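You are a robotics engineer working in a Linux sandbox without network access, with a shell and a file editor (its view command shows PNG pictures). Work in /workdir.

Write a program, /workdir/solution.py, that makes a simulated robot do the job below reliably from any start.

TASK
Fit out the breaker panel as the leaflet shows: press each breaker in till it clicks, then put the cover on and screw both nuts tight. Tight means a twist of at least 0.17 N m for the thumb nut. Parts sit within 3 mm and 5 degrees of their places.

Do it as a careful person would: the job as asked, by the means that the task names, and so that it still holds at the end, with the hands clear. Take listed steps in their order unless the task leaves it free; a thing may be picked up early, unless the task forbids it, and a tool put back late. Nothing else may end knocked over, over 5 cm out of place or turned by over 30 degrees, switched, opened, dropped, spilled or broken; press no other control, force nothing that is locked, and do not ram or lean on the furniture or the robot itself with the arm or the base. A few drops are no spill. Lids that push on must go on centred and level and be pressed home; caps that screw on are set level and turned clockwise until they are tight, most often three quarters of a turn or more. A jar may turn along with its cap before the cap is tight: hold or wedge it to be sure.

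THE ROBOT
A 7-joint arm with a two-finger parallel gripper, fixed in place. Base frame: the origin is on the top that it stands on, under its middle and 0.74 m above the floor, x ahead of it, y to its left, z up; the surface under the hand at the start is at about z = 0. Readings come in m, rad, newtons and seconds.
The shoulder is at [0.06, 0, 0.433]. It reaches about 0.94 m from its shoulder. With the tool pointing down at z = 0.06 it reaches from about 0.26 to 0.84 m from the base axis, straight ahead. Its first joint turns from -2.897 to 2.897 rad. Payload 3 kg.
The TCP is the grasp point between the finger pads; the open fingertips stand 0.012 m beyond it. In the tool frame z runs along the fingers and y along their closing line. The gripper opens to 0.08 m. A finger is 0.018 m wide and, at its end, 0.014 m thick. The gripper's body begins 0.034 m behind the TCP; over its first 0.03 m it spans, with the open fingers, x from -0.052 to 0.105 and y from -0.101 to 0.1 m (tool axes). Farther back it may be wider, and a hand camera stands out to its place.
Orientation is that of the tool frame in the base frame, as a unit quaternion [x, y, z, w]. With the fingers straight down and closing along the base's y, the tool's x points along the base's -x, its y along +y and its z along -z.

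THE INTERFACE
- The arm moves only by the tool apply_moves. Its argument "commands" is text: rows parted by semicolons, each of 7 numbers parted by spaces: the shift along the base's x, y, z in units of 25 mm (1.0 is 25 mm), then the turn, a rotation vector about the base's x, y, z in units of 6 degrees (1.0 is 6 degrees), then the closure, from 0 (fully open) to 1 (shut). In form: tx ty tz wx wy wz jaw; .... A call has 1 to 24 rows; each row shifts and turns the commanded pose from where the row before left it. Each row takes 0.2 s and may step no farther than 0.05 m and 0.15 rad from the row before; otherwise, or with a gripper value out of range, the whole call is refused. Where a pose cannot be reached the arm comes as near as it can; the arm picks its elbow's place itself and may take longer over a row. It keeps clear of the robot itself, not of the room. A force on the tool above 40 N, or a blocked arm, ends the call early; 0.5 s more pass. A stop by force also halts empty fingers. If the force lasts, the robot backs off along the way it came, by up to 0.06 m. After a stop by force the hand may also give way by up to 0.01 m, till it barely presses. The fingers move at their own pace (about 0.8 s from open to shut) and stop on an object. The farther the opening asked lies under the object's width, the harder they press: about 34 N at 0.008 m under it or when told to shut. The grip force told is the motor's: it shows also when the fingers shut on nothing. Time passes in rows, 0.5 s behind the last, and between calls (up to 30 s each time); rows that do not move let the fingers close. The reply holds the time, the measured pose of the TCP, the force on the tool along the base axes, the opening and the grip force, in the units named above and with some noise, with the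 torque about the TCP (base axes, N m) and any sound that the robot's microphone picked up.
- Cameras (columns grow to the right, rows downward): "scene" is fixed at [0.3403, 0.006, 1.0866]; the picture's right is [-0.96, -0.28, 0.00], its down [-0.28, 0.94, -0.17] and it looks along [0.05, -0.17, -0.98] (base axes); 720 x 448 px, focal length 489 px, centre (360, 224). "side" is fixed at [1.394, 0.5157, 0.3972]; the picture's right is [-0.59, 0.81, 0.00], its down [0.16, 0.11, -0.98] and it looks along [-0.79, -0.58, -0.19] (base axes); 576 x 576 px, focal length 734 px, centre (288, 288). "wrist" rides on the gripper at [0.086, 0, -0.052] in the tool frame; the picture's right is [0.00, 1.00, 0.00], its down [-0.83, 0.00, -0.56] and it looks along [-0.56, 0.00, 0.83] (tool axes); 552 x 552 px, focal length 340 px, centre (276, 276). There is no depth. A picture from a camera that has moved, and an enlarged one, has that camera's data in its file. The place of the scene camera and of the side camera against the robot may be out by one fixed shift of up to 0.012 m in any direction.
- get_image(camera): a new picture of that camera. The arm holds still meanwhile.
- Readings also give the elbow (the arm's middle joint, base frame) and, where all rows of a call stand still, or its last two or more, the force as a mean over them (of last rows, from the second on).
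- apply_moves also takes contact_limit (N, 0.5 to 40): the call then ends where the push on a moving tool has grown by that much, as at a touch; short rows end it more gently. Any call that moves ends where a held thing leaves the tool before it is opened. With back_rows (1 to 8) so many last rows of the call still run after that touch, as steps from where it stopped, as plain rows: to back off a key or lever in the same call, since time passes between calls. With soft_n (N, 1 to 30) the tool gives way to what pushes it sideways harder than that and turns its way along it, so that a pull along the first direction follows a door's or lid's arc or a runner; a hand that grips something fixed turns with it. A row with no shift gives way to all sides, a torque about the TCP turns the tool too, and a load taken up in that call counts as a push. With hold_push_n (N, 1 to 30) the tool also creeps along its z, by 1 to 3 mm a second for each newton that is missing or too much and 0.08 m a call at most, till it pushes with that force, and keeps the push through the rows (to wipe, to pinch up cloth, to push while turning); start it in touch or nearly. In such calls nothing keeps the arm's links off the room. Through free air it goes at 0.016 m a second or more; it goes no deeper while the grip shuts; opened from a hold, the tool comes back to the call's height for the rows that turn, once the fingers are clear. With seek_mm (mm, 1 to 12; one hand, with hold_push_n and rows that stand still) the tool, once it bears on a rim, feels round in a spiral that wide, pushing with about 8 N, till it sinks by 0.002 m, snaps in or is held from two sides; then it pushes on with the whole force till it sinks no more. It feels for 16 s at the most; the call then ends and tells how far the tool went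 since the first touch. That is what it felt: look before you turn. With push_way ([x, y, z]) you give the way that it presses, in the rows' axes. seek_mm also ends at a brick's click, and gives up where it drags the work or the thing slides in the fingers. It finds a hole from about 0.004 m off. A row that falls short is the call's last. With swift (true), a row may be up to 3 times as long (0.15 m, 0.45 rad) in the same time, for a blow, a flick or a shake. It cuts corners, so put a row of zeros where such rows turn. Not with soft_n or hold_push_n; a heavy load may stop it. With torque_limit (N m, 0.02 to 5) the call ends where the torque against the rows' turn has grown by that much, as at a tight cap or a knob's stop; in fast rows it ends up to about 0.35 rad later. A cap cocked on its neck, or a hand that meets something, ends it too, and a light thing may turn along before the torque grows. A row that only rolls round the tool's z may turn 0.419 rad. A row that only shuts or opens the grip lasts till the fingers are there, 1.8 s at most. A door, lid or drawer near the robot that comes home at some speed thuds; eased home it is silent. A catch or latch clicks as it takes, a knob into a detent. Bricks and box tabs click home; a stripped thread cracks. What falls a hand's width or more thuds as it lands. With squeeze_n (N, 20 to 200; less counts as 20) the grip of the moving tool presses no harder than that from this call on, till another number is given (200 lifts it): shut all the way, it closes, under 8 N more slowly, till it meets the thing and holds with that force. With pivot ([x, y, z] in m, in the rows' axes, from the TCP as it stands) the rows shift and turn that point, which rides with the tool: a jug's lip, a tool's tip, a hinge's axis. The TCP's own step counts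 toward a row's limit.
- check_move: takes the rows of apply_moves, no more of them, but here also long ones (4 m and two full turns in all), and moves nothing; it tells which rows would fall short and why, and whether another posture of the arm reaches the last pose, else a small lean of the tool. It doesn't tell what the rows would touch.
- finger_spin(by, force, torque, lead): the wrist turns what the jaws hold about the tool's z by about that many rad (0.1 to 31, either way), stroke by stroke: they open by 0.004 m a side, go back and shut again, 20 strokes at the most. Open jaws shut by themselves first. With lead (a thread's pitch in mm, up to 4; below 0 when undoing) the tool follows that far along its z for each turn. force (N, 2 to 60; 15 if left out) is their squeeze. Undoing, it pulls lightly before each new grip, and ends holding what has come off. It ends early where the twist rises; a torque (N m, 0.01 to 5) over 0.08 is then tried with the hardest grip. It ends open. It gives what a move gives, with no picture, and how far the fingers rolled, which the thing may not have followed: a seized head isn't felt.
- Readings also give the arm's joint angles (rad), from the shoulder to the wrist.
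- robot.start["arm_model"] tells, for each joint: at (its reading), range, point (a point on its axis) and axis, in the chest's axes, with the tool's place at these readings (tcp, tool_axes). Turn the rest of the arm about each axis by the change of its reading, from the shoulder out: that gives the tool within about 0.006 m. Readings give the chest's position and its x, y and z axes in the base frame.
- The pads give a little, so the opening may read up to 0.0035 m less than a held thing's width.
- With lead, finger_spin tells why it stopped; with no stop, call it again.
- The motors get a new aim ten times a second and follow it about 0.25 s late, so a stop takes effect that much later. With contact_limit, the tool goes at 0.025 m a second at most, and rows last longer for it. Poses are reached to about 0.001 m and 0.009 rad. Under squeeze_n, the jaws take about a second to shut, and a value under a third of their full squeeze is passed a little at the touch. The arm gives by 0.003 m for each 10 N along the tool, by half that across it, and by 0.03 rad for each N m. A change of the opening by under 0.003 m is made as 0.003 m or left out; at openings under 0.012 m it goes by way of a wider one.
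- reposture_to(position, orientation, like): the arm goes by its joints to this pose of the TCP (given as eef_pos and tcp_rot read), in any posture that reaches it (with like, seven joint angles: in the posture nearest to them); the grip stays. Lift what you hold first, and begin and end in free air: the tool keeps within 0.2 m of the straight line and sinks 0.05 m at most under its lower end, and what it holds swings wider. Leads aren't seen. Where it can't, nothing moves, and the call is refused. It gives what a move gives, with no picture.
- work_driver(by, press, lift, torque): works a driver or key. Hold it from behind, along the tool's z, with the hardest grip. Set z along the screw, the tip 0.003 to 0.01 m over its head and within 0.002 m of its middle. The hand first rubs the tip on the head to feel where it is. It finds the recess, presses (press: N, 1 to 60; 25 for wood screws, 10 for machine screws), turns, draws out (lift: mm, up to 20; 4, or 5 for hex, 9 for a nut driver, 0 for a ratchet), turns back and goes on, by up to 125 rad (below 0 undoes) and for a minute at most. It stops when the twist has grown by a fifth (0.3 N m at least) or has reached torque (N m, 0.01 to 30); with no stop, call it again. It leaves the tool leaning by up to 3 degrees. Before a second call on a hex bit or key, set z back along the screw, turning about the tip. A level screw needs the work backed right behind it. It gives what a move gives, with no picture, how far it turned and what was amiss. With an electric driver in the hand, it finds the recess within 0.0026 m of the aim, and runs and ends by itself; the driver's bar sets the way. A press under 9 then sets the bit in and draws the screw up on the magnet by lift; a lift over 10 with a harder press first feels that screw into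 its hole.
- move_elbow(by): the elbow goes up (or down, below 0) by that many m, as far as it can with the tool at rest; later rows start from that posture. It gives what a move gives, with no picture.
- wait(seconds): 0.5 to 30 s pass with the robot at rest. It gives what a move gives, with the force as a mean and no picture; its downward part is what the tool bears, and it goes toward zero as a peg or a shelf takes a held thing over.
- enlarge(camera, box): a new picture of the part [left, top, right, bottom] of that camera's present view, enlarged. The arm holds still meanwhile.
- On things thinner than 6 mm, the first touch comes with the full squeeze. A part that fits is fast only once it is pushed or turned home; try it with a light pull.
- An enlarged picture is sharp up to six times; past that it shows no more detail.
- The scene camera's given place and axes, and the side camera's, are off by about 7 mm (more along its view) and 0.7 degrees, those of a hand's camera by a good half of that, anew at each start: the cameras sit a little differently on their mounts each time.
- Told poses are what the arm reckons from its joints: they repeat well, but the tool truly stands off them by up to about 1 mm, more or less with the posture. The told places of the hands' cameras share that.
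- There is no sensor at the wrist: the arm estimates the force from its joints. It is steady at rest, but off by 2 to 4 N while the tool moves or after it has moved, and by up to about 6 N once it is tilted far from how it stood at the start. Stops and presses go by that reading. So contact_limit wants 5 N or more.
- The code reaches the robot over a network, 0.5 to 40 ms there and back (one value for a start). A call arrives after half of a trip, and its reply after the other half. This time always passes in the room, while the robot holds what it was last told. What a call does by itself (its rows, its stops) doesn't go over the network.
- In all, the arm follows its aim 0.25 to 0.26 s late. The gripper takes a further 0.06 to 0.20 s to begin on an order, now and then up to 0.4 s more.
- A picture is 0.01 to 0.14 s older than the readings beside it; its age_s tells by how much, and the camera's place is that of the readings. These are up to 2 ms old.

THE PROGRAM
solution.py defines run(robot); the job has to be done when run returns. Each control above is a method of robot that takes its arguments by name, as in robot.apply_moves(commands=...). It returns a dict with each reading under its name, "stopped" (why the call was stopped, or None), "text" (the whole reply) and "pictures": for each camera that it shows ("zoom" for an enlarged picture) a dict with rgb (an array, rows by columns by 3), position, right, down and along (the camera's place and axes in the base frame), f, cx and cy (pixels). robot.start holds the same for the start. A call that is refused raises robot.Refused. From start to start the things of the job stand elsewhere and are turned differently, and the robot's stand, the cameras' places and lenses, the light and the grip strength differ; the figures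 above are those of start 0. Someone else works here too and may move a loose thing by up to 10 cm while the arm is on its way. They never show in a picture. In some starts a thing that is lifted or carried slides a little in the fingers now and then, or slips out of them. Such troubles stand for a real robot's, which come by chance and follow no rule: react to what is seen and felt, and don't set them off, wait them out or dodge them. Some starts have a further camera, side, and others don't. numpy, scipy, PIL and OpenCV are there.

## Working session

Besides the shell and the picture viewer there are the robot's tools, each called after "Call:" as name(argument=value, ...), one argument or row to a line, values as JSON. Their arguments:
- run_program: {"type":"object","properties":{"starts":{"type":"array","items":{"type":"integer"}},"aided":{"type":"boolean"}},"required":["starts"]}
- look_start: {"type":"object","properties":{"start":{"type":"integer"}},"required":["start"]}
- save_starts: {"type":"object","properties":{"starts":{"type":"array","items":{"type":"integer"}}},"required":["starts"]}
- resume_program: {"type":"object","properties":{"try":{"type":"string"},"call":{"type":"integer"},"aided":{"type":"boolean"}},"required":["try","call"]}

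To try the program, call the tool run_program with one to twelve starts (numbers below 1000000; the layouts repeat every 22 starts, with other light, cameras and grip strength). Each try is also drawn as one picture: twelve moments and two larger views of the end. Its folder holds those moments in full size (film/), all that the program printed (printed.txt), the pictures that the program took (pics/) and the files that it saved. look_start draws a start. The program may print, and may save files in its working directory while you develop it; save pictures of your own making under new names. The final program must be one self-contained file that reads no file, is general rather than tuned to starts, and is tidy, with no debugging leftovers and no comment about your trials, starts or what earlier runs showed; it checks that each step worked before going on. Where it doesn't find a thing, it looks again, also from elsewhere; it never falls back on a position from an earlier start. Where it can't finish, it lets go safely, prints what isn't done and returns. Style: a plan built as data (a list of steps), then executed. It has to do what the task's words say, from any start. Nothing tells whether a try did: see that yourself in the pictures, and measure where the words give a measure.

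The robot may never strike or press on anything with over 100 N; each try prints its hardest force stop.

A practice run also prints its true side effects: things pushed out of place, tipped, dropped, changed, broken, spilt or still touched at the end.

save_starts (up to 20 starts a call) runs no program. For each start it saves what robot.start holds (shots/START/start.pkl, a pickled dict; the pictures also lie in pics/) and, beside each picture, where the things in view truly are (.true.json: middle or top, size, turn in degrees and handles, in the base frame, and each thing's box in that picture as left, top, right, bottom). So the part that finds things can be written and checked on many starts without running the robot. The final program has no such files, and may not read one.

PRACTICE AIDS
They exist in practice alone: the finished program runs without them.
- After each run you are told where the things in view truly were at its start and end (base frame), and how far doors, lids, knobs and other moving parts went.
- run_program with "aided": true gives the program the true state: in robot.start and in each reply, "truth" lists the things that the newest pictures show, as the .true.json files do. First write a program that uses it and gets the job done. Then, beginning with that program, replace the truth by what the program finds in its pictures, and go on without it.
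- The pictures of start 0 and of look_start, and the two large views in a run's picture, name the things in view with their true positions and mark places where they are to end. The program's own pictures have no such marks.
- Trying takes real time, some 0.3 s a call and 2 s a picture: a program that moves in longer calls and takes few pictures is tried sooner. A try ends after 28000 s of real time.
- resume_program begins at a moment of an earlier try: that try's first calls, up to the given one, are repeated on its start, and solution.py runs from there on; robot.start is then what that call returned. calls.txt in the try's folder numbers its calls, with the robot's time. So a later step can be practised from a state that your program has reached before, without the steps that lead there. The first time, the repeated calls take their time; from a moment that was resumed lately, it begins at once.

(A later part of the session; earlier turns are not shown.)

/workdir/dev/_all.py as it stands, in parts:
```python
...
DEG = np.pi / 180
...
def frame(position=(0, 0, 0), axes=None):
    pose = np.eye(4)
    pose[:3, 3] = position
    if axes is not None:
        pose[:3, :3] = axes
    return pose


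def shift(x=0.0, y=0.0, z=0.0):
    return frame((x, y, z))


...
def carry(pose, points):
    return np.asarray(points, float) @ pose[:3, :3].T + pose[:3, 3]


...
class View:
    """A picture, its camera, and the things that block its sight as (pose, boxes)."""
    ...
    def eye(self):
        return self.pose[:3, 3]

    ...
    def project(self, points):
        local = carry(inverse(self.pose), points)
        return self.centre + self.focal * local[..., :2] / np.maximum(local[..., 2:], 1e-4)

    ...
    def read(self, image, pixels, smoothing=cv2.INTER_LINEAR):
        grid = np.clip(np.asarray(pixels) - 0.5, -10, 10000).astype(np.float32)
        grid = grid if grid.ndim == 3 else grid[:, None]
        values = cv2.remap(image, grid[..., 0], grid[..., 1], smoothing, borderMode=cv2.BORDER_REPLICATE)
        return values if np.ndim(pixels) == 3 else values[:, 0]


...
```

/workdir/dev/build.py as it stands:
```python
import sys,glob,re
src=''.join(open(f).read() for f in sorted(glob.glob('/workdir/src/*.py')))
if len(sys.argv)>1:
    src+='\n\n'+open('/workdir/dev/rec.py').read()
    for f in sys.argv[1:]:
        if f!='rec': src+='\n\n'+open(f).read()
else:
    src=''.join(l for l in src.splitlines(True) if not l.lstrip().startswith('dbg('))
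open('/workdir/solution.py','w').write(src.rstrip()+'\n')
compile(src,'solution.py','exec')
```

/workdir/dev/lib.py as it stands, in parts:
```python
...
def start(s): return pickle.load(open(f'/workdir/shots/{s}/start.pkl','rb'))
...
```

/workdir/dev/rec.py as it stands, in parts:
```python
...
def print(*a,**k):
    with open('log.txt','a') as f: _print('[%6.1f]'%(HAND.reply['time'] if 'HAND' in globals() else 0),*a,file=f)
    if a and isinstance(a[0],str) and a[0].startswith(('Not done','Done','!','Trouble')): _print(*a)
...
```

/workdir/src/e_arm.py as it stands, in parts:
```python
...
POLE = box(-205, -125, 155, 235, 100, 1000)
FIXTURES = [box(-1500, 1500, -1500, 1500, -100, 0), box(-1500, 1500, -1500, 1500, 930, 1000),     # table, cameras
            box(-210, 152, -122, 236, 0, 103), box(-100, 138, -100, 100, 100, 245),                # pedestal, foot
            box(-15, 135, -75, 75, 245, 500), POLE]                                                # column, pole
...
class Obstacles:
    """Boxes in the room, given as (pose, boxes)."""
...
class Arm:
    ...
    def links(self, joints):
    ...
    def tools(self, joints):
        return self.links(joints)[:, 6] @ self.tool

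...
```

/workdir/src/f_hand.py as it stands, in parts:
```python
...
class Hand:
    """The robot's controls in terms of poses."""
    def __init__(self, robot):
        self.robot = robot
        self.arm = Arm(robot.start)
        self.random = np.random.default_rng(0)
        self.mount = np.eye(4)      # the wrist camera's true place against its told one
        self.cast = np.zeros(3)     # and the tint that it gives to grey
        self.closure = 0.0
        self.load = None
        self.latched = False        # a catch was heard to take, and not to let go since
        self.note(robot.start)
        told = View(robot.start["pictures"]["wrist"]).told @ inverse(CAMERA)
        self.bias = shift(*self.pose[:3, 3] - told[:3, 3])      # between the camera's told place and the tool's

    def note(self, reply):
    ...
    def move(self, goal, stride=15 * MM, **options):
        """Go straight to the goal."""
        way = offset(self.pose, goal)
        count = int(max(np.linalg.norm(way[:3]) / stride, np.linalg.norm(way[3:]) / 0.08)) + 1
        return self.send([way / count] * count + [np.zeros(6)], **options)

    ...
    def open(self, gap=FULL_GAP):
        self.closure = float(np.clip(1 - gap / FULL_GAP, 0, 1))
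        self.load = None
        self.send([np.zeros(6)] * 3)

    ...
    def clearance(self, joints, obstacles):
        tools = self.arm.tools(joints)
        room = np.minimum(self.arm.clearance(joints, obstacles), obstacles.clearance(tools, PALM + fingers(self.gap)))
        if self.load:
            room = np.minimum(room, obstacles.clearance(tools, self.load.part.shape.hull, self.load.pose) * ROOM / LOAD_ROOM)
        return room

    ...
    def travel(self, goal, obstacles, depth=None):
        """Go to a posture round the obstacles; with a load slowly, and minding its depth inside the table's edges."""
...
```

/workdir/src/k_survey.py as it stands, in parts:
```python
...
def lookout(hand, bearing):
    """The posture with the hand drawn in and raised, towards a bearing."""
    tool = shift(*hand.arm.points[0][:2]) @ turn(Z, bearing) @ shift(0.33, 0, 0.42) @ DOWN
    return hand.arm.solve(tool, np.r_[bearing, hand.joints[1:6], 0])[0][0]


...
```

View /workdir/shots/53/pics/000_side.png

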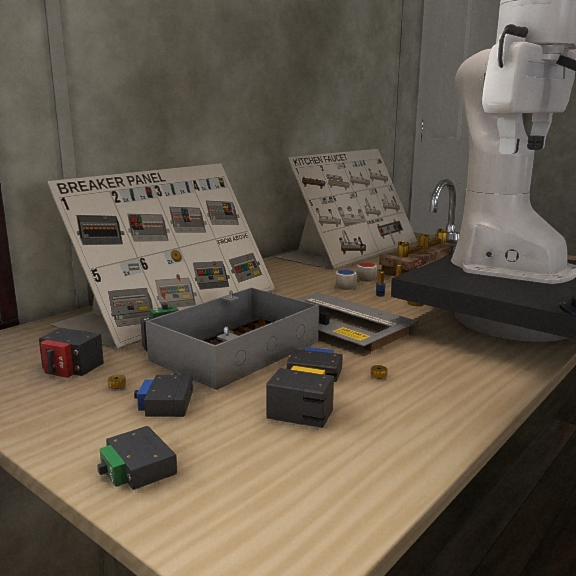

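View /workdir/shots/53/pics/000_scene.png

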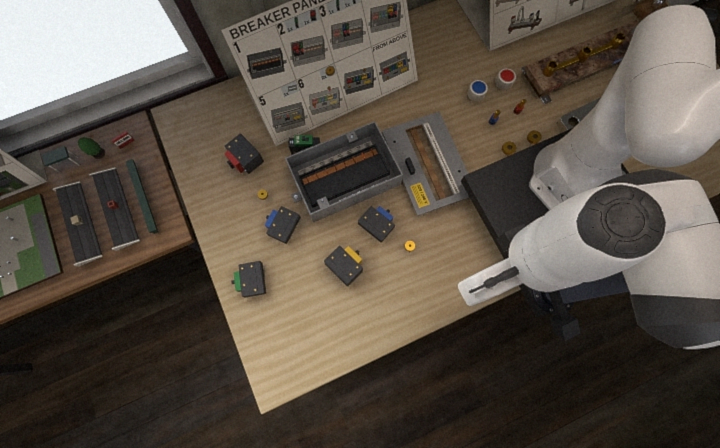

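```bash
cd /workdir && cat > dev/e16.py <<'E'
def run(robot):
    hand = Hand(robot)
    pole = Obstacles([(np.eye(4), [POLE])])
    def st(tag):
        print(tag, hand.joints.round(2), hand.pose[:3,3].round(3), np.round(hand.reply['elbow'],3), hand.clearance(hand.joints, pole).round(3), hand.reply.get('stopped'))
    st('start')
    for k in range(3):
        try:
            r = robot.move_elbow(by=0.15); hand.note(r); st('elbow'); print(r['text'][:200].replace('\n',' | '))
        except robot.Refused as e:
            print('refused', e)
    robot.get_image(camera='scene')
    g = lookout(hand, min(hand.joints[0], 80*DEG))
    try:
        hand.travel(g, Obstacles([(np.eye(4), FIXTURES)])); st('lookout')
    except Trouble as e:
        print('T', e)
E
python3 dev/build.py dev/e16.py
```

```text
(no output)
```

Call:
run_program(
  starts=[53,2168,2011],
  aided=true,
)

```text
start 53: the program ran to its end; ended at 2 s after 4 calls; force stops 0; side effects: none; picture: runs/052_start53/film.png
truly, at the start (base frame, m): panel cover middle [0.238, 0.244, 0.03], turned 175.0 degrees; red double breaker middle [0.442, 0.666, 0.025], turned 135.0 degrees; green breaker middle [0.401, 0.51, 0.037], turned 156.0 degrees; blue breaker middle [0.151, 0.422, 0.012], turned -38.0 degrees; green breaker middle [0.149, 0.761, 0.012], turned 102.0 degrees; yellow double breaker middle [0.087, 0.536, 0.025], turned -42.0 degrees; blue breaker middle [0.245, 0.643, 0.012], turned 67.0 degrees; thumb nut middle [0.332, 0.654, 0.007], turned 48.0 degrees; thumb nut middle [0.065, 0.381, 0.007], turned 109.0 degrees
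truly, at the end (base frame, m): panel cover middle [0.238, 0.244, 0.03], turned 175.0 degrees; red double breaker middle [0.442, 0.666, 0.025], turned 135.0 degrees; green breaker middle [0.401, 0.51, 0.037], turned 156.0 degrees; blue breaker middle [0.151, 0.422, 0.012], turned -38.0 degrees; green breaker middle [0.149, 0.761, 0.012], turned 102.0 degrees; yellow double breaker middle [0.087, 0.536, 0.025], turned -42.0 degrees; blue breaker middle [0.245, 0.643, 0.012], turned 67.0 degrees; thumb nut middle [0.332, 0.654, 0.007], turned 48.0 degrees; thumb nut middle [0.065, 0.381, 0.007], turned 109.0 degrees

start 2168: the program ran to its end; ended at 7 s after 6 calls; force stops 0; side effects: none; picture: runs/052_start2168/film.png
truly, at the start (base frame, m): panel cover middle [0.305, 0.212, 0.03], turned -166.0 degrees; red double breaker middle [0.4, 0.744, 0.025], turned -129.0 degrees; green breaker middle [0.381, 0.624, 0.012], turned -82.0 degrees; blue breaker middle [0.173, 0.591, 0.012], turned 163.0 degrees; green breaker middle [0.046, 0.621, 0.012], turned 124.0 degrees; yellow double breaker middle [0.096, 0.333, 0.025], turned 72.0 degrees; blue breaker middle [0.079, 0.472, 0.012], turned -56.0 degrees; thumb nut middle [0.256, 0.658, 0.007], turned -104.0 degrees; thumb nut middle [0.163, 0.423, 0.007], turned 173.0 degrees
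truly, at the end (base frame, m): panel cover middle [0.305, 0.212, 0.03], turned -166.0 degrees; red double breaker middle [0.4, 0.744, 0.025], turned -129.0 degrees; green breaker middle [0.381, 0.624, 0.012], turned -82.0 degrees; blue breaker middle [0.173, 0.591, 0.012], turned 163.0 degrees; green breaker middle [0.046, 0.621, 0.012], turned 124.0 degrees; yellow double breaker middle [0.096, 0.333, 0.025], turned 72.0 degrees; blue breaker middle [0.079, 0.472, 0.012], turned -56.0 degrees; thumb nut middle [0.256, 0.658, 0.007], turned -104.0 degrees; thumb nut middle [0.163, 0.423, 0.007], turned 173.0 degrees; cover rest middle [0.305, 0.212, 0.009], turned -76.0 degrees

start 2011: the program ran to its end; ended at 7 s after 7 calls; force stops 0; side effects: none; picture: runs/052_start2011/film.png
truly, at the start (base frame, m): panel cover middle [0.238, 0.244, 0.03], turned 175.0 degrees; red double breaker middle [0.442, 0.666, 0.025], turned 135.0 degrees; green breaker middle [0.401, 0.51, 0.037], turned 156.0 degrees; blue breaker middle [0.151, 0.422, 0.012], turned -38.0 degrees; green breaker middle [0.149, 0.761, 0.012], turned 102.0 degrees; yellow double breaker middle [0.088, 0.536, 0.025], turned -42.0 degrees; blue breaker middle [0.246, 0.643, 0.012], turned 67.0 degrees; thumb nut middle [0.333, 0.654, 0.007], turned 48.0 degrees; thumb nut middle [0.065, 0.381, 0.007], turned 109.0 degrees
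truly, at the end (base frame, m): panel cover middle [0.238, 0.244, 0.03], turned 175.0 degrees; red double breaker middle [0.442, 0.666, 0.025], turned 135.0 degrees; green breaker middle [0.401, 0.51, 0.037], turned 156.0 degrees; blue breaker middle [0.151, 0.422, 0.012], turned -38.0 degrees; green breaker middle [0.149, 0.761, 0.012], turned 102.0 degrees; yellow double breaker middle [0.088, 0.536, 0.025], turned -42.0 degrees; blue breaker middle [0.246, 0.643, 0.012], turned 67.0 degrees; thumb nut middle [0.333, 0.654, 0.007], turned 48.0 degrees; thumb nut middle [0.065, 0.381, 0.007], turned 109.0 degrees; cover rest middle [0.238, 0.244, 0.009], turned -95.0 degrees
```

```bash
cd /workdir && for r in 53 2168 2011; do echo == $r; cat runs/052_start$r/printed.txt; done; ls runs/052_start53/pics
```

```text
== 53
== 2168
== 2011
000_scene.json
000_scene.png
000_side.json
000_side.png
000_wrist.json
000_wrist.png
004_scene.json
004_scene.png
```

```bash
cd /workdir && ls runs/052_start53; for r in 53 2168 2011; do echo == $r; cat runs/052_start$r/log.txt; done; cat dev/rec.py
```

```text
calls.txt
film
film.png
log.txt
pics
printed.txt
solution.py
== 53
[   0.0] start [ 0.94 -0.9   1.07  2.72  0.85  1.15  1.34] [-0.088  0.324  0.346] [-0.13  -0.138  0.66 ] [-0.058] None
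[   0.9] elbow [ 0.94 -0.9   1.07  2.72  0.85  1.15  1.34] [-0.088  0.324  0.346] [-0.13  -0.138  0.66 ] [-0.058] None
[   0.9] time: 0.9 | eef_pos: [-0.0875, 0.3243, 0.3455] | tcp_rot: [-0.002, 1.0, -0.001, 0.001] | ft_force: [0.0, 0.0, 0.2] | moment: [0.0, 0.0, 0.0] | finger_gap: 0.0799 | gripper_force: 0.1 | joint angles: [0.941, -0.904,
[   1.7] elbow [ 0.94 -0.9   1.07  2.72  0.85  1.15  1.34] [-0.088  0.324  0.346] [-0.13  -0.138  0.66 ] [-0.058] None
[   1.7] time: 1.7 | eef_pos: [-0.0875, 0.3243, 0.3455] | tcp_rot: [-0.002, 1.0, -0.001, 0.001] | ft_force: [-0.1, -0.1, 0.1] | moment: [0.01, -0.03, 0.0] | finger_gap: 0.0799 | gripper_force: 0.0 | joint angles: [0.941, -0
[   2.5] elbow [ 0.94 -0.9   1.07  2.72  0.85  1.15  1.34] [-0.088  0.324  0.346] [-0.13  -0.138  0.66 ] [-0.058] None
[   2.5] time: 2.5 | eef_pos: [-0.0875, 0.3243, 0.3455] | tcp_rot: [-0.002, 1.0, -0.001, 0.001] | ft_force: [-0.1, 0.1, 0.0] | moment: [-0.01, -0.01, 0.0] | finger_gap: 0.0799 | gripper_force: 0.1 | joint angles: [0.941, -0
[   2.5] T no clear way for the arm
== 2168
[   0.0] start [ 1.09 -0.42  0.66  2.7   0.34  0.81  1.46] [0.003 0.384 0.334] [-0.016 -0.037  0.749] [-0.022] None
[   1.1] elbow [ 1.25 -0.38  0.49  2.7   0.25  0.79  1.53] [0.002 0.384 0.334] [ 0.007 -0.034  0.754] [-0.008] None
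[   1.1] time: 1.1 | eef_pos: [0.0025, 0.3842, 0.3338] | tcp_rot: [-0.001, 1.0, 0.0, 0.001] | ft_force: [0.4, -1.6, -1.4] | moment: [0.21, 0.15, 0.0] | finger_gap: 0.0801 | gripper_force: 0.0 | joint angles: [1.246, -0.377,
[   1.9] elbow [ 1.25 -0.38  0.49  2.7   0.25  0.79  1.53] [0.002 0.384 0.334] [ 0.007 -0.034  0.754] [-0.008] None
[   1.9] time: 1.9 | eef_pos: [0.0025, 0.3842, 0.334] | tcp_rot: [-0.001, 1.0, 0.0, 0.001] | ft_force: [0.4, -1.6, -1.4] | moment: [0.2, 0.13, -0.02] | finger_gap: 0.0801 | gripper_force: 0.0 | joint angles: [1.246, -0.377,
[   2.7] elbow [ 1.25 -0.38  0.49  2.7   0.25  0.79  1.53] [0.002 0.384 0.334] [ 0.007 -0.034  0.754] [-0.008] None
[   2.7] time: 2.7 | eef_pos: [0.0025, 0.3842, 0.334] | tcp_rot: [-0.001, 1.0, 0.0, 0.001] | ft_force: [0.4, -1.7, -1.4] | moment: [0.18, 0.14, -0.01] | finger_gap: 0.0801 | gripper_force: 0.1 | joint angles: [1.246, -0.377
[   6.5] lookout [ 1.24 -0.69  0.01  2.74  0.    1.1  -0.  ] [0.165 0.312 0.42 ] [ 0.015 -0.13   0.729] [0.04] None
== 2011
[   0.0] start [ 2.25  0.22 -0.23  2.17  0.08  0.75  1.97] [-0.184  0.502  0.293] [-0.018  0.127  0.724] [-0.012] None
[   0.9] elbow [ 2.25  0.22 -0.23  2.17  0.08  0.75  1.97] [-0.184  0.502  0.293] [-0.018  0.127  0.724] [-0.012] None
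[   0.9] time: 0.9 | eef_pos: [-0.1839, 0.5025, 0.2929] | tcp_rot: [0.0, 1.0, -0.001, 0.0] | ft_force: [0.0, 0.1, 0.1] | moment: [-0.01, 0.0, 0.0] | finger_gap: 0.0801 | gripper_force: 0.0 | joint angles: [2.253, 0.222, -0.
[   1.7] elbow [ 2.25  0.22 -0.23  2.17  0.08  0.75  1.97] [-0.184  0.502  0.293] [-0.018  0.127  0.724] [-0.012] None
[   1.7] time: 1.7 | eef_pos: [-0.1839, 0.5025, 0.2929] | tcp_rot: [0.0, 1.0, -0.001, 0.0] | ft_force: [0.0, -0.1, 0.0] | moment: [0.0, 0.0, 0.01] | finger_gap: 0.0801 | gripper_force: 0.0 | joint angles: [2.253, 0.222, -0.
[   2.5] elbow [ 2.25  0.22 -0.23  2.17  0.08  0.75  1.97] [-0.184  0.502  0.293] [-0.018  0.127  0.724] [-0.012] None
[   2.5] time: 2.5 | eef_pos: [-0.1838, 0.5025, 0.2929] | tcp_rot: [0.0, 1.0, -0.001, 0.0] | ft_force: [-0.1, 0.0, -0.1] | moment: [-0.01, -0.01, 0.0] | finger_gap: 0.0801 | gripper_force: 0.1 | joint angles: [2.253, 0.222,
[   7.5] lookout [ 1.42 -0.69 -0.03  2.74 -0.02  1.09  0.02] [0.117 0.325 0.42 ] [ 0.042 -0.136  0.73 ] [0.04] None
import pickle, time
np.set_printoptions(precision=4,suppress=True,linewidth=200)
_view=Hand.view
_count=[0]
def _rec_view(self,picture):
    v=_view(self,picture)
    _count[0]+=1; v.number=_count[0]
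    pickle.dump(dict(picture=dict(picture),pose=self.pose,gap=self.gap,bias=self.bias,mount=self.mount,cast=self.cast,joints=self.joints,truth=getattr(self,'_truth',None),load=self.load and (self.load.pose,self.load.part.kind,self.load.taken.grip.width),bench=getattr(self,'_bench',None) and (self._bench.panel,self._bench.leaflet,[(p.kind,p.pose,p.fitted) for p in self._bench.parts])),open('v%03d.pkl'%_count[0],'wb'))
    return v
Hand.view=_rec_view
class _Spy:
    def __init__(s,robot,hand): s._r=robot; s._h=hand
    def __getattr__(s,n):
        a=getattr(s._r,n)
        if n in('start','Refused'): return a
        def f(**k):
            r=a(**k)
            if 'truth' in r and n in('get_image','enlarge'): s._h._truth=r['truth']
            t=r.get('text','')
            extra=[l for l in t.split('\n') if not l.startswith(('time:','eef_pos','tcp_rot','ft_force','moment','finger_gap','gripper_force','joint angles','elbow','chest','joints allow','mean force','stops so far')) and l.strip()]
            if n not in('get_image','enlarge','check_move') and (extra or r.get('stopped')): print('   [%s t=%.1f]'%(n,r.get('time',0)),' | '.join(extra),'STOPPED' if r.get('stopped') else '',r.get('ft_force'))
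            return r
        return f
_init=Hand.__init__
def _rec_init(self,robot):
    _init(self,robot); self.robot=_Spy(robot,self); globals()['HAND']=self
Hand.__init__=_rec_init
_binit=Bench.__init__
def _rec_binit(self):
    _binit(self)
    if 'HAND' in globals(): HAND._bench=self
Bench.__init__=_rec_binit
_print=print
def print(*a,**k):
    with open('log.txt','a') as f: _print('[%6.1f]'%(HAND.reply['time'] if 'HAND' in globals() else 0),*a,file=f)
    if a and isinstance(a[0],str) and a[0].startswith(('Not done','Done','!','Trouble')): _print(*a)
def mm(p): return (np.r_[p[:3,3]*1000,rotation_vector(p[:3,:3])/DEG]).round(2)
def dbg(*a): print(*[round(float(x),3) if isinstance(x,(float,np.floating)) else x for x in a])
```

```bash
cd /workdir && python3 - <<'E'
from PIL import Image
import glob
fs=['runs/052_start2168/pics/'+f for f in ['000_scene.png','000_side.png']]+sorted(glob.glob('runs/051_start2168/pics/*scene.png'))[-1:]+['runs/051_start53/film.png']
import os
print([ (f,os.path.exists(f)) for f in fs])
print(os.listdir('runs/051_start53/film'))
E
grep -n "" runs/052_start53/calls.txt | head
```

```text
[('runs/052_start2168/pics/000_scene.png', True), ('runs/052_start2168/pics/000_side.png', True), ('runs/051_start2168/pics/000_scene.png', True), ('runs/051_start53/film.png', True)]
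['06_29s.png', '03_12s.png', '11_47s.png', '08_42s.png', '07_36s.png', '00_0s.png', '04_18s.png', '01_7s.png', '10_47s.png', '05_23s.png', '09_42s.png', '02_12s.png']
1:1 0.9 s move_elbow
2:2 1.7 s move_elbow
3:3 2.5 s move_elbow
4:4 2.5 s get_image
```

View /workdir/runs/051_start53/film.png

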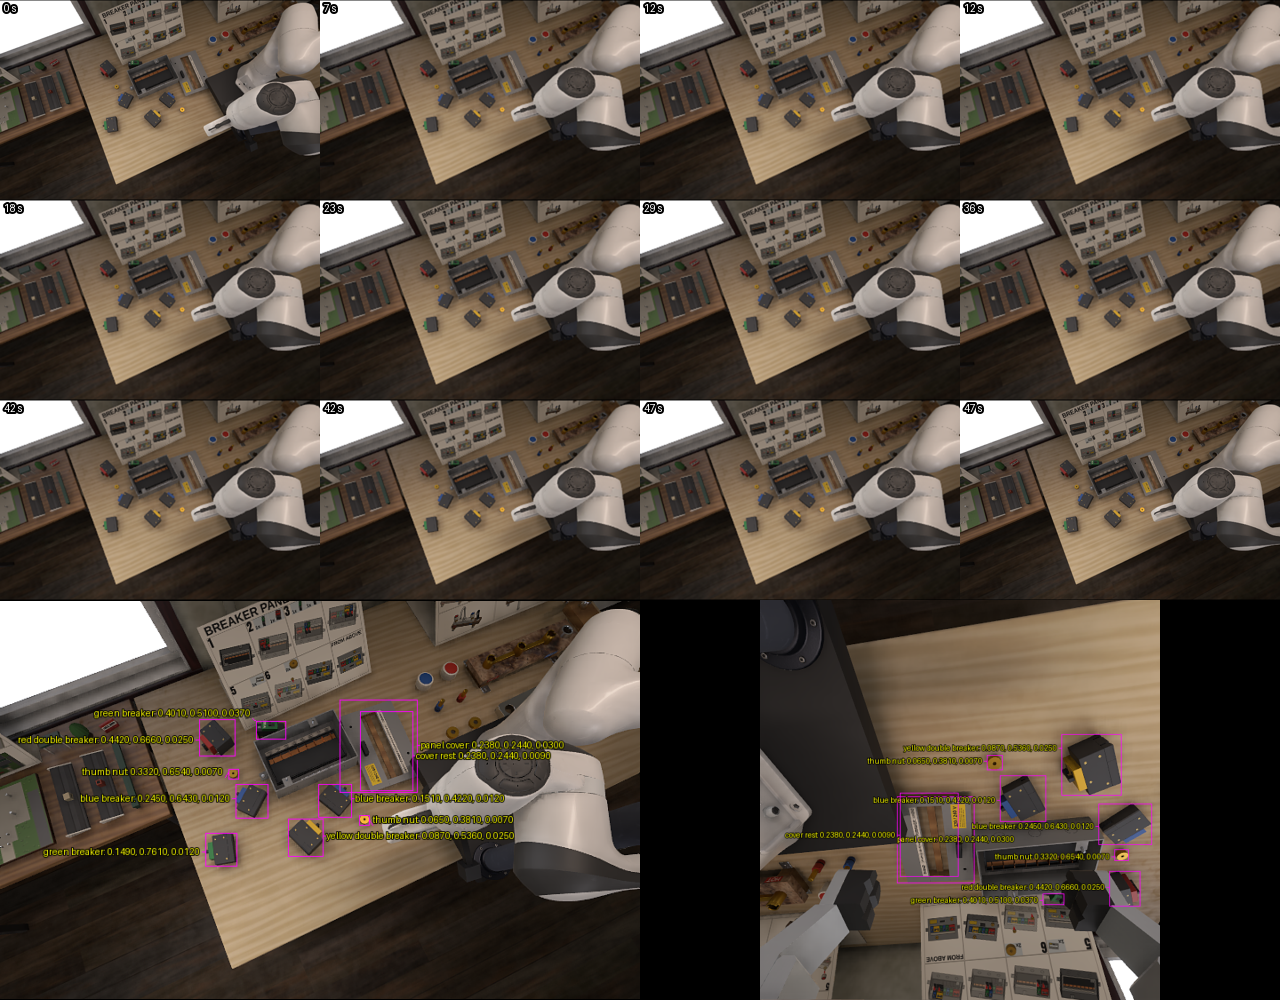

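```bash
cd /workdir && cat > dev/t_54.py <<'E'
exec(open('dev/lib.py').read())
class R: pass
r=R(); r.start=start(53); h=Hand(r)
np.set_printoptions(precision=3,suppress=True,linewidth=200)
print(np.array(r.start['arm_model']['range']))
for q in (h.joints,np.array([0.637,-1.18,1.171,2.69,1.047,1.386,1.192])):
    L=h.arm.links(q)[0]
    print('tcp',h.arm.tools(q)[0][:3,3])
    for k,c,rad in zip(h.arm.ball_links,h.arm.ball_centres,h.arm.ball_radii): print(k,carry(L[k],c),rad)
    print('wrist',carry(L[4],h.arm.points[4]))
E
python3 dev/t_54.py
cat > dev/e16.py <<'E'
def run(robot):
    hand = Hand(robot)
    for name,d in dict(px=(1,0,0),py=(0,1,0),pz=(0,0,1),mz=(0,0,-1),pxy=(.7,.7,0),pxyz=(.6,.6,-.5),mxy=(-.7,.7,0)).items():
        r = robot.check_move(commands='; '.join(['%f %f %f 0 0 0 0'%d]*8))
        print(name, r['text'][:600].replace('\n',' | '))
    for k in range(8):
        hand.move(shift(0.0,0.025,0) @ hand.pose, contact_limit=15)
        print(hand.joints, hand.pose[:3,3], hand.reply['elbow'], hand.clearance(hand.joints, Obstacles([(np.eye(4), [POLE])])))
    robot.get_image(camera='scene')
    for k in range(8):
        hand.move(shift(0.025,0,0) @ hand.pose, contact_limit=15)
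        print(hand.joints, hand.pose[:3,3], hand.reply['elbow'], hand.clearance(hand.joints, Obstacles([(np.eye(4), [POLE])])))
    robot.get_image(camera='scene')
E
python3 dev/build.py dev/e16.py
```

```text
[[-2.862  2.862]
 [-1.728  1.728]
 [-2.862  2.862]
 [ 0.105  3.037]
 [-2.862  2.862]
 [-0.576  3.124]
 [-3.648  2.077]]
tcp [-0.088  0.324  0.345]
3 [-0.095 -0.131  0.694] 0.07
3 [-0.165 -0.146  0.625] 0.07
4 [-0.181 -0.082  0.699] 0.065
4 [-0.167 -0.019  0.671] 0.065
4 [-0.152  0.043  0.642] 0.065
4 [-0.206  0.121  0.614] 0.058
4 [-0.192  0.183  0.585] 0.058
4 [-0.176  0.254  0.552] 0.058
5 [-0.107  0.239  0.552] 0.06
5 [-0.098  0.282  0.552] 0.058
5 [-0.088  0.325  0.592] 0.052
5 [-0.088  0.324  0.522] 0.052
wrist [-0.107  0.239  0.552]
tcp [-0.041  0.341  0.345]
3 [-0.185 -0.111  0.625] 0.07
3 [-0.236 -0.101  0.54 ] 0.07
4 [-0.257 -0.044  0.619] 0.065
4 [-0.224  0.016  0.606] 0.065
4 [-0.19   0.076  0.593] 0.065
4 [-0.217  0.171  0.58 ] 0.058
4 [-0.184  0.231  0.567] 0.058
4 [-0.145  0.299  0.552] 0.058
5 [-0.084  0.265  0.552] 0.06
5 [-0.062  0.303  0.552] 0.058
5 [-0.041  0.342  0.592] 0.052
5 [-0.041  0.342  0.522] 0.052
wrist [-0.084  0.265  0.552]
```

Call:
run_program(
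  starts=[53],
  aided=true,
)

```text
start 53: the program ran to its end; ended at 24 s after 25 calls; force stops 0; side effects: none; picture: runs/053_start53/film.png
truly, at the start (base frame, m): panel cover middle [0.238, 0.244, 0.03], turned 175.0 degrees; red double breaker middle [0.442, 0.666, 0.025], turned 135.0 degrees; green breaker middle [0.401, 0.51, 0.037], turned 156.0 degrees; blue breaker middle [0.151, 0.422, 0.012], turned -38.0 degrees; green breaker middle [0.149, 0.761, 0.012], turned 102.0 degrees; yellow double breaker middle [0.087, 0.536, 0.025], turned -42.0 degrees; blue breaker middle [0.245, 0.643, 0.012], turned 67.0 degrees; thumb nut middle [0.332, 0.654, 0.007], turned 48.0 degrees; thumb nut middle [0.065, 0.381, 0.007], turned 109.0 degrees
truly, at the end (base frame, m): panel cover middle [0.238, 0.244, 0.03], turned 175.0 degrees; red double breaker middle [0.442, 0.666, 0.025], turned 135.0 degrees; green breaker middle [0.401, 0.51, 0.037], turned 156.0 degrees; blue breaker middle [0.151, 0.422, 0.012], turned -38.0 degrees; green breaker middle [0.149, 0.761, 0.012], turned 102.0 degrees; yellow double breaker middle [0.087, 0.536, 0.025], turned -42.0 degrees; blue breaker middle [0.245, 0.643, 0.012], turned 67.0 degrees; thumb nut middle [0.332, 0.654, 0.007], turned 48.0 degrees; thumb nut middle [0.065, 0.381, 0.007], turned 109.0 degrees
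```

```bash
cd /workdir && cat runs/053_start53/log.txt; ls runs/053_start53/pics
```

```text
[   0.0] px would fall short: row 4, 5, 6, 7, 8 (row 4: the arm would meet the robot's body; short by 0.025 m and 0.0 rad; another posture of the arm reaches the last pose)
[   0.0] py every row is in reach
[   0.0] pz every row is in reach
[   0.0] mz every row is in reach
[   0.0] pxy would fall short: row 3, 4, 5, 6, 7, 8 (row 3: the arm would meet the robot's body; short by 0.012 m and 0.0 rad; another posture of the arm reaches the last pose)
[   0.0] pxyz would fall short: row 4, 5, 6, 7, 8 (row 4: the arm would meet the robot's body; short by 0.025 m and 0.0 rad; another posture of the arm reaches the last pose)
[   0.0] mxy every row is in reach
[   1.8] [ 0.813 -0.894  1.143  2.649  0.881  1.161  1.299] [-0.0876  0.3492  0.3453] [-0.1491, -0.1121, 0.6579] [-0.058]
[   3.9] [ 0.623 -1.03   1.246  2.562  1.009  1.286  1.192] [-0.0872  0.3746  0.3453] [-0.195, -0.087, 0.618] [-0.0434]
[   6.0] [ 0.469 -1.183  1.3    2.477  1.121  1.426  1.112] [-0.0877  0.3995  0.3453] [-0.2289, -0.0579, 0.5729] [-0.0305]
[   8.0] [ 0.342 -1.316  1.321  2.393  1.215  1.55   1.059] [-0.0876  0.4245  0.3456] [-0.2499, -0.0261, 0.532] [-0.0324]
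[   9.7] [ 0.258 -1.326  1.346  2.316  1.237  1.567  1.054] [-0.0882  0.4495  0.3453] [-0.253, 0.0009, 0.5269] [-0.03]
[  11.4] [ 0.176 -1.34   1.363  2.239  1.262  1.588  1.049] [-0.0874  0.4742  0.3456] [-0.2532, 0.0261, 0.5209] [-0.0296]
[  13.1] [ 0.099 -1.335  1.388  2.159  1.272  1.59   1.054] [-0.0873  0.4994  0.345 ] [-0.2499, 0.05, 0.5211] [-0.0312]
[  14.8] [ 0.028 -1.316  1.414  2.077  1.272  1.583  1.066] [-0.0872  0.5244  0.3458] [-0.245, 0.0732, 0.5249] [-0.0289]
[  16.5] [-0.002 -1.321  1.407  2.098  1.272  1.585  1.016] [-0.0627  0.5246  0.3459] [-0.243, 0.0821, 0.524] [-0.0315]
[  18.2] [-0.03  -1.307  1.407  2.119  1.26   1.571  0.969] [-0.0376  0.5242  0.3454] [-0.2388, 0.091, 0.528] [-0.0296]
[  20.3] [-0.093 -1.426  1.361  2.122  1.335  1.672  0.897] [-0.0129  0.5248  0.3456] [-0.2411, 0.1089, 0.4959] [-0.0226]
[  20.3]    [apply_moves t=21.1] out of reach, approached as far as the arm can: row 1 (row 1: the arm would meet the robot's body; short by 0.005 m and 0.0 rad)  [-0.6, 0.0, -0.7]
[  21.1] [-0.103 -1.421  1.363  2.128  1.332  1.667  0.881] [-0.0051  0.5245  0.3456] [-0.2399, 0.1117, 0.4972] [-0.0261]
[  21.1]    [apply_moves t=21.8] out of reach, approached as far as the arm can: row 1 (row 1: the arm would meet the robot's body; short by 0.013 m and 0.0 rad)  [-0.6, 0.0, -0.7]
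[  21.8] [-0.103 -1.421  1.363  2.128  1.33   1.667  0.881] [-0.0051  0.5245  0.3456] [-0.2399, 0.1117, 0.4972] [-0.0261]
[  21.8]    [apply_moves t=22.5] out of reach, approached as far as the arm can: row 1 (row 1: the arm would meet the robot's body; short by 0.013 m and 0.0 rad)  [-0.5, 0.0, -0.7]
[  22.5] [-0.103 -1.421  1.363  2.128  1.332  1.667  0.881] [-0.0051  0.5245  0.3456] [-0.2399, 0.1117, 0.4972] [-0.0261]
[  22.5]    [apply_moves t=23.2] out of reach, approached as far as the arm can: row 1 (row 1: the arm would meet the robot's body; short by 0.013 m and 0.0 rad)  [-0.4, 0.0, -0.6]
[  23.2] [-0.103 -1.421  1.363  2.128  1.332  1.667  0.881] [-0.0051  0.5245  0.3456] [-0.2399, 0.1117, 0.4972] [-0.0261]
[  23.2]    [apply_moves t=23.9] out of reach, approached as far as the arm can: row 1 (row 1: the arm would meet the robot's body; short by 0.013 m and 0.0 rad)  [-0.7, -0.1, -0.8]
[  23.9] [-0.103 -1.421  1.363  2.128  1.332  1.667  0.881] [-0.0051  0.5245  0.3456] [-0.2399, 0.1117, 0.4972] [-0.0261]
000_scene.json
000_scene.png
000_side.json
000_side.png
000_wrist.json
000_wrist.png
018_scene.json
018_scene.png
028_scene.json
028_scene.png
```

```bash
cd /workdir && python3 - <<'E'
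from PIL import Image
import glob
fs=['runs/053_start53/pics/018_scene.png','runs/053_start53/pics/028_scene.png','runs/052_start2168/pics/000_side.png','runs/052_start2011/pics/000_side.png']
W=Image.new('RGB',(1440,1024))
for k,f in enumerate(fs):
    try: W.paste(Image.open(f),((k%2)*720,(k//2)*448))
    except Exception as e: print(e)
W.save('v/a.png')
E
```

```text
(no output)
```

View /workdir/v/a.png

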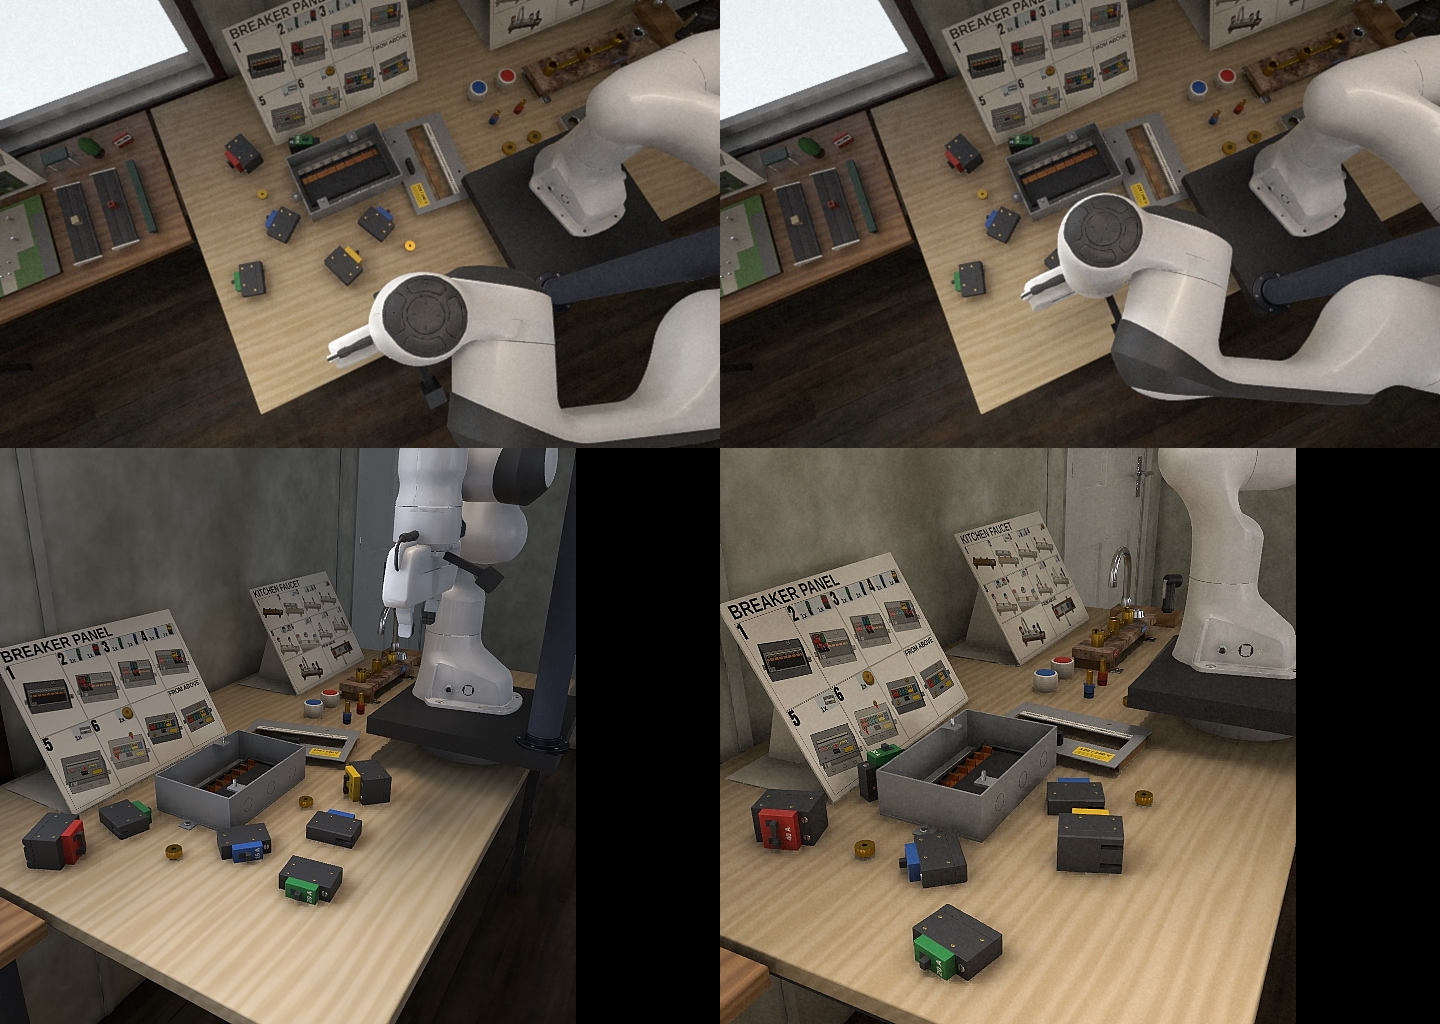

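```bash
cd /workdir && cat > dev/t_55.py <<'E'
exec(open('dev/lib.py').read())
S=sorted(int(x) for x in os.listdir('shots'))
res=[]
for s in S:
    st=start(s)
    for cam in ('side','scene','wrist'):
        if cam not in st['pictures']: continue
        v=View(st['pictures'][cam])
        zs=np.arange(0.1,1.6,0.05); P=np.c_[np.full_like(zs,-.165),np.full_like(zs,.195),zs]
        px=v.project(P); dep=(P-v.eye)@v.pose[:3,2]
        ok=(px>0).all(1)&(px<v.size).all(1)&(dep>0.05)
        if ok.any(): res.append((zs[ok].max(),zs[ok].min(),s,cam))
res.sort(reverse=True); print(res[:12])
ims=[]
for zmax,_,s,cam in res[:6]:
    st=start(s); v=View(st['pictures'][cam]); im=np.ascontiguousarray(st['pictures'][cam]['rgb']).copy()
    for z in np.arange(0.1,1.3,0.1):
        p=v.project(np.array([-.165,.195,z])); cv2.circle(im,tuple(int(x) for x in p),2,(255,0,0),-1); cv2.putText(im,'%.1f'%z,(int(p[0])+25,int(p[1])),0,.4,(255,255,0))
    ims.append(cv2.resize(im,(576,576)))
cv2.imwrite('v/a.png',np.vstack([np.hstack(ims[:3]),np.hstack(ims[3:])])[...,::-1])
E
python3 dev/t_55.py
```

```text
[(np.float64(0.7000000000000002), np.float64(0.1), 2124, 'scene'), (np.float64(0.7000000000000002), np.float64(0.1), 2121, 'side'), (np.float64(0.7000000000000002), np.float64(0.1), 2102, 'scene'), (np.float64(0.7000000000000002), np.float64(0.1), 1030, 'side'), (np.float64(0.7000000000000002), np.float64(0.1), 1022, 'side'), (np.float64(0.7000000000000002), np.float64(0.1), 1016, 'side'), (np.float64(0.6500000000000001), np.float64(0.1), 2101, 'scene'), (np.float64(0.6500000000000001), np.float64(0.1), 2056, 'side'), (np.float64(0.6500000000000001), np.float64(0.1), 2046, 'side'), (np.float64(0.6500000000000001), np.float64(0.1), 2017, 'side'), (np.float64(0.6500000000000001), np.float64(0.1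), 1039, 'side'), (np.float64(0.6500000000000001), np.float64(0.1), 1023, 'scene')]
```

View /workdir/v/a.png

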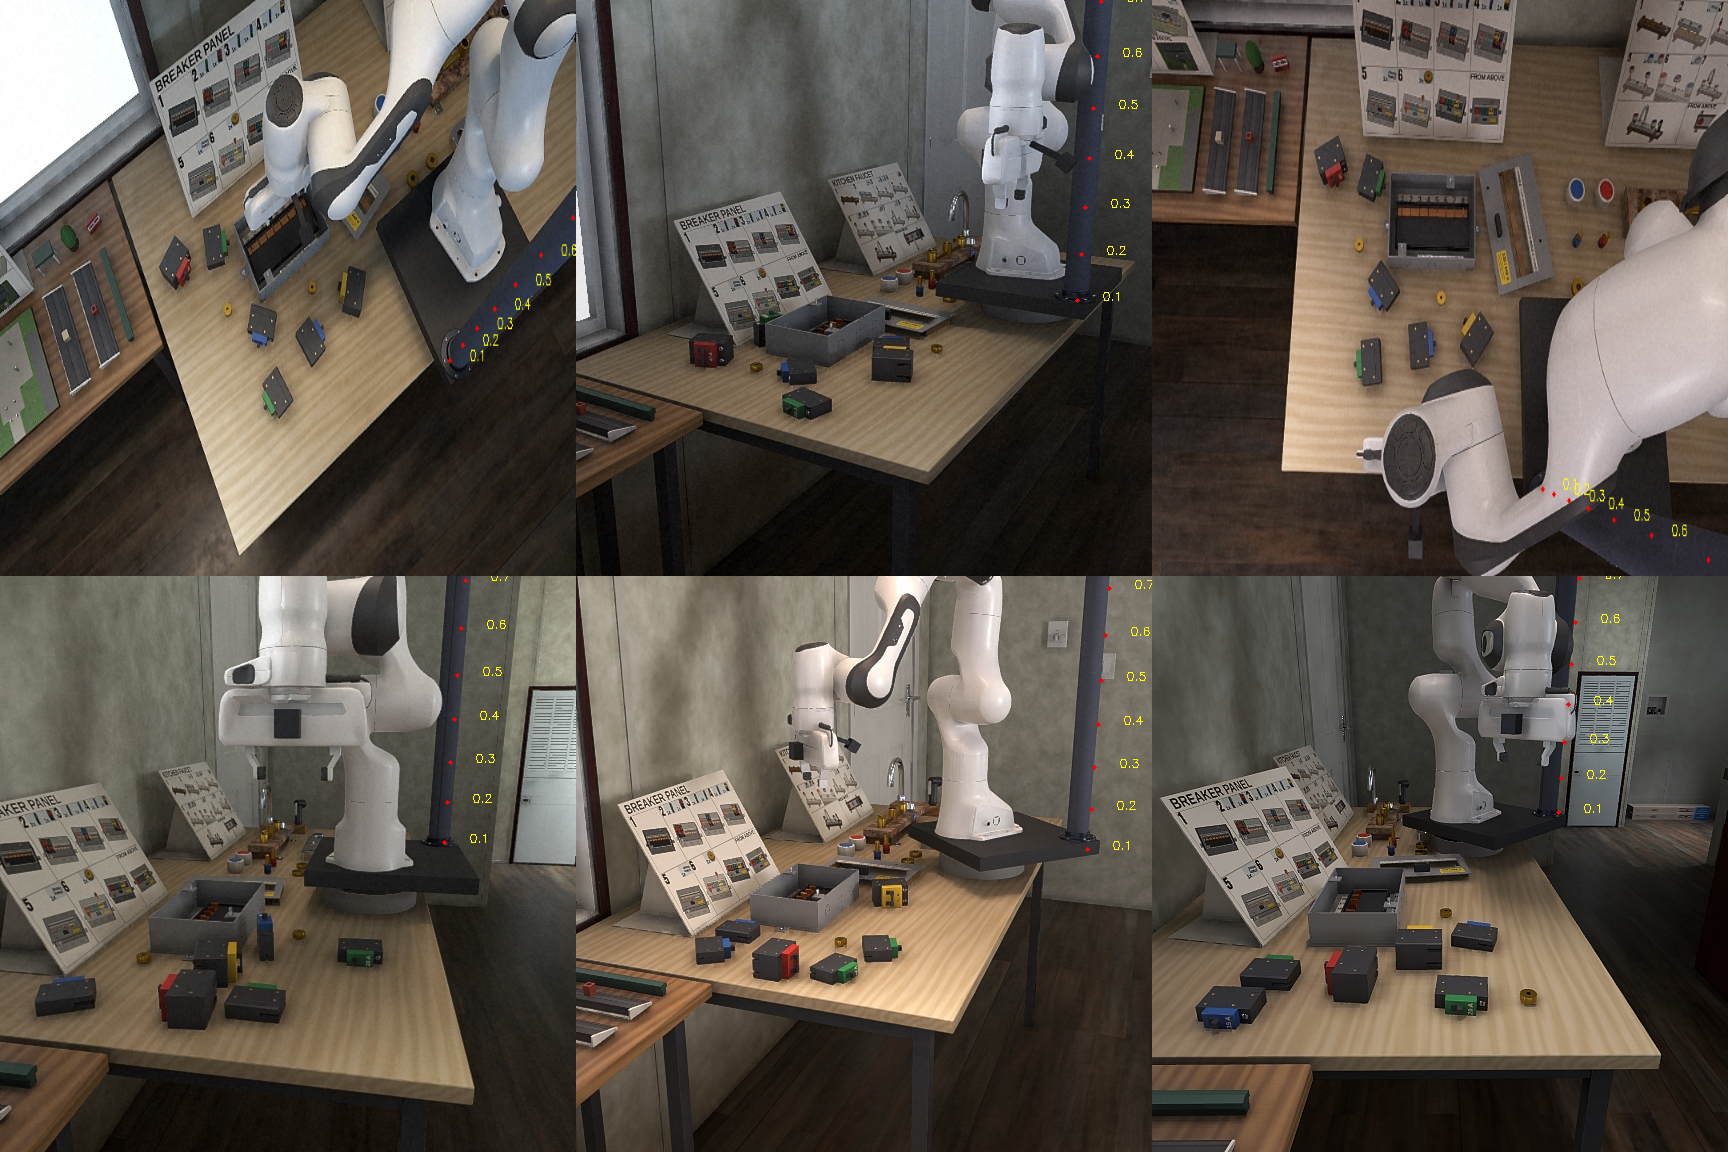

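```bash
cd /workdir && cat > dev/e16.py <<'E'
def run(robot):
    hand = Hand(robot)
    pole=Obstacles([(np.eye(4), [POLE])])
    for p in [(-0.12,0.40,0.5),(-0.36,0.36,0.58),(-0.38,0.15,0.6),(-0.33,-0.05,0.6),(-0.15,-0.1,0.62),(0.05,-0.05,0.62),(0.2,0.0,0.6),(0.36,0.1,0.45)]:
        hand.move(frame(p,hand.pose[:3,:3]), contact_limit=15)
        print(hand.joints, hand.pose[:3,3], hand.reply['elbow'], hand.clearance(hand.joints, pole))
    robot.get_image(camera='scene')
    g = lookout(hand, 45*DEG)
    try:
        hand.travel(g, Obstacles([(np.eye(4), FIXTURES)])); print(hand.joints)
    except Trouble as e:
        print('T', e)
E
python3 dev/build.py dev/e16.py
```

```text
(no output)
```

Call:
run_program(
  starts=[53],
  aided=true,
)

```text
start 53: the program ran to its end; ended at 75 s after 11 calls; force stops 0; side effects: none; picture: runs/054_start53/film.png
truly, at the start (base frame, m): panel cover middle [0.238, 0.244, 0.03], turned 175.0 degrees; red double breaker middle [0.442, 0.666, 0.025], turned 135.0 degrees; green breaker middle [0.401, 0.51, 0.037], turned 156.0 degrees; blue breaker middle [0.151, 0.422, 0.012], turned -38.0 degrees; green breaker middle [0.149, 0.761, 0.012], turned 102.0 degrees; yellow double breaker middle [0.087, 0.536, 0.025], turned -42.0 degrees; blue breaker middle [0.245, 0.643, 0.012], turned 67.0 degrees; thumb nut middle [0.332, 0.654, 0.007], turned 48.0 degrees; thumb nut middle [0.065, 0.381, 0.007], turned 109.0 degrees
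truly, at the end (base frame, m): panel cover middle [0.238, 0.244, 0.03], turned 175.0 degrees; red double breaker middle [0.442, 0.666, 0.025], turned 135.0 degrees; green breaker middle [0.401, 0.51, 0.037], turned 156.0 degrees; blue breaker middle [0.151, 0.422, 0.012], turned -38.0 degrees; green breaker middle [0.149, 0.761, 0.012], turned 102.0 degrees; yellow double breaker middle [0.087, 0.536, 0.025], turned -42.0 degrees; blue breaker middle [0.245, 0.643, 0.012], turned 67.0 degrees; thumb nut middle [0.332, 0.654, 0.007], turned 48.0 degrees; thumb nut middle [0.065, 0.381, 0.007], turned 109.0 degrees; cover rest middle [0.238, 0.244, 0.009], turned -95.0 degrees; panel leaflet middle [0.552, 0.372, 0.133], turned -87.0 degrees; blue cartridge middle [0.275, 0.035, 0.027], turned -20.0 degrees
```

```bash
cd /workdir && cat runs/054_start53/log.txt
```

```text
[   7.7] [ 0.562 -0.998  1.023  2.215  0.799  1.597  1.309] [-0.1194  0.4     0.5   ] [-0.1831, -0.0701, 0.6399] [-0.0251]
[  18.7] [ 0.532 -0.951  1.203  1.642  0.901  1.826  1.822] [-0.3608  0.3603  0.5796] [-0.186, -0.056, 0.641] [0.04]
[  27.9] [ 1.018 -1.159  0.93   1.855  0.937  1.998  2.021] [-0.3806  0.1508  0.6007] [-0.1379, -0.1949, 0.6049] [0.04]
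[  36.9] [ 1.093 -1.655  0.567  1.976  1.122  2.51   2.073] [-0.3302 -0.0495  0.5992] [-0.1272, -0.264, 0.476] [0.04]
[  45.1] [ 1.361 -1.71   0.326  2.187  0.634  2.58   1.871] [-0.1499 -0.1004  0.6198] [-0.0332, -0.311, 0.4662] [0.04]
[  54.1] [ 1.644 -1.679  0.028  2.382  0.037  2.436  1.669] [ 0.0511 -0.0501  0.6201] [0.0811, -0.322, 0.4808] [0.04]
[  61.2] [ 1.7   -1.63  -0.293  2.426 -0.403  2.306  1.438] [0.199  0.0003 0.6002] [0.1251, -0.3139, 0.4928] [0.04]
[  71.6] [ 1.538 -1.333 -0.864  2.618 -0.841  1.682  1.145] [0.3607 0.1004 0.4505] [0.113, -0.296, 0.5591] [0.04]
[  74.6] [ 0.92  -0.693 -0.124  2.733 -0.094  1.1    0.08 ]
```

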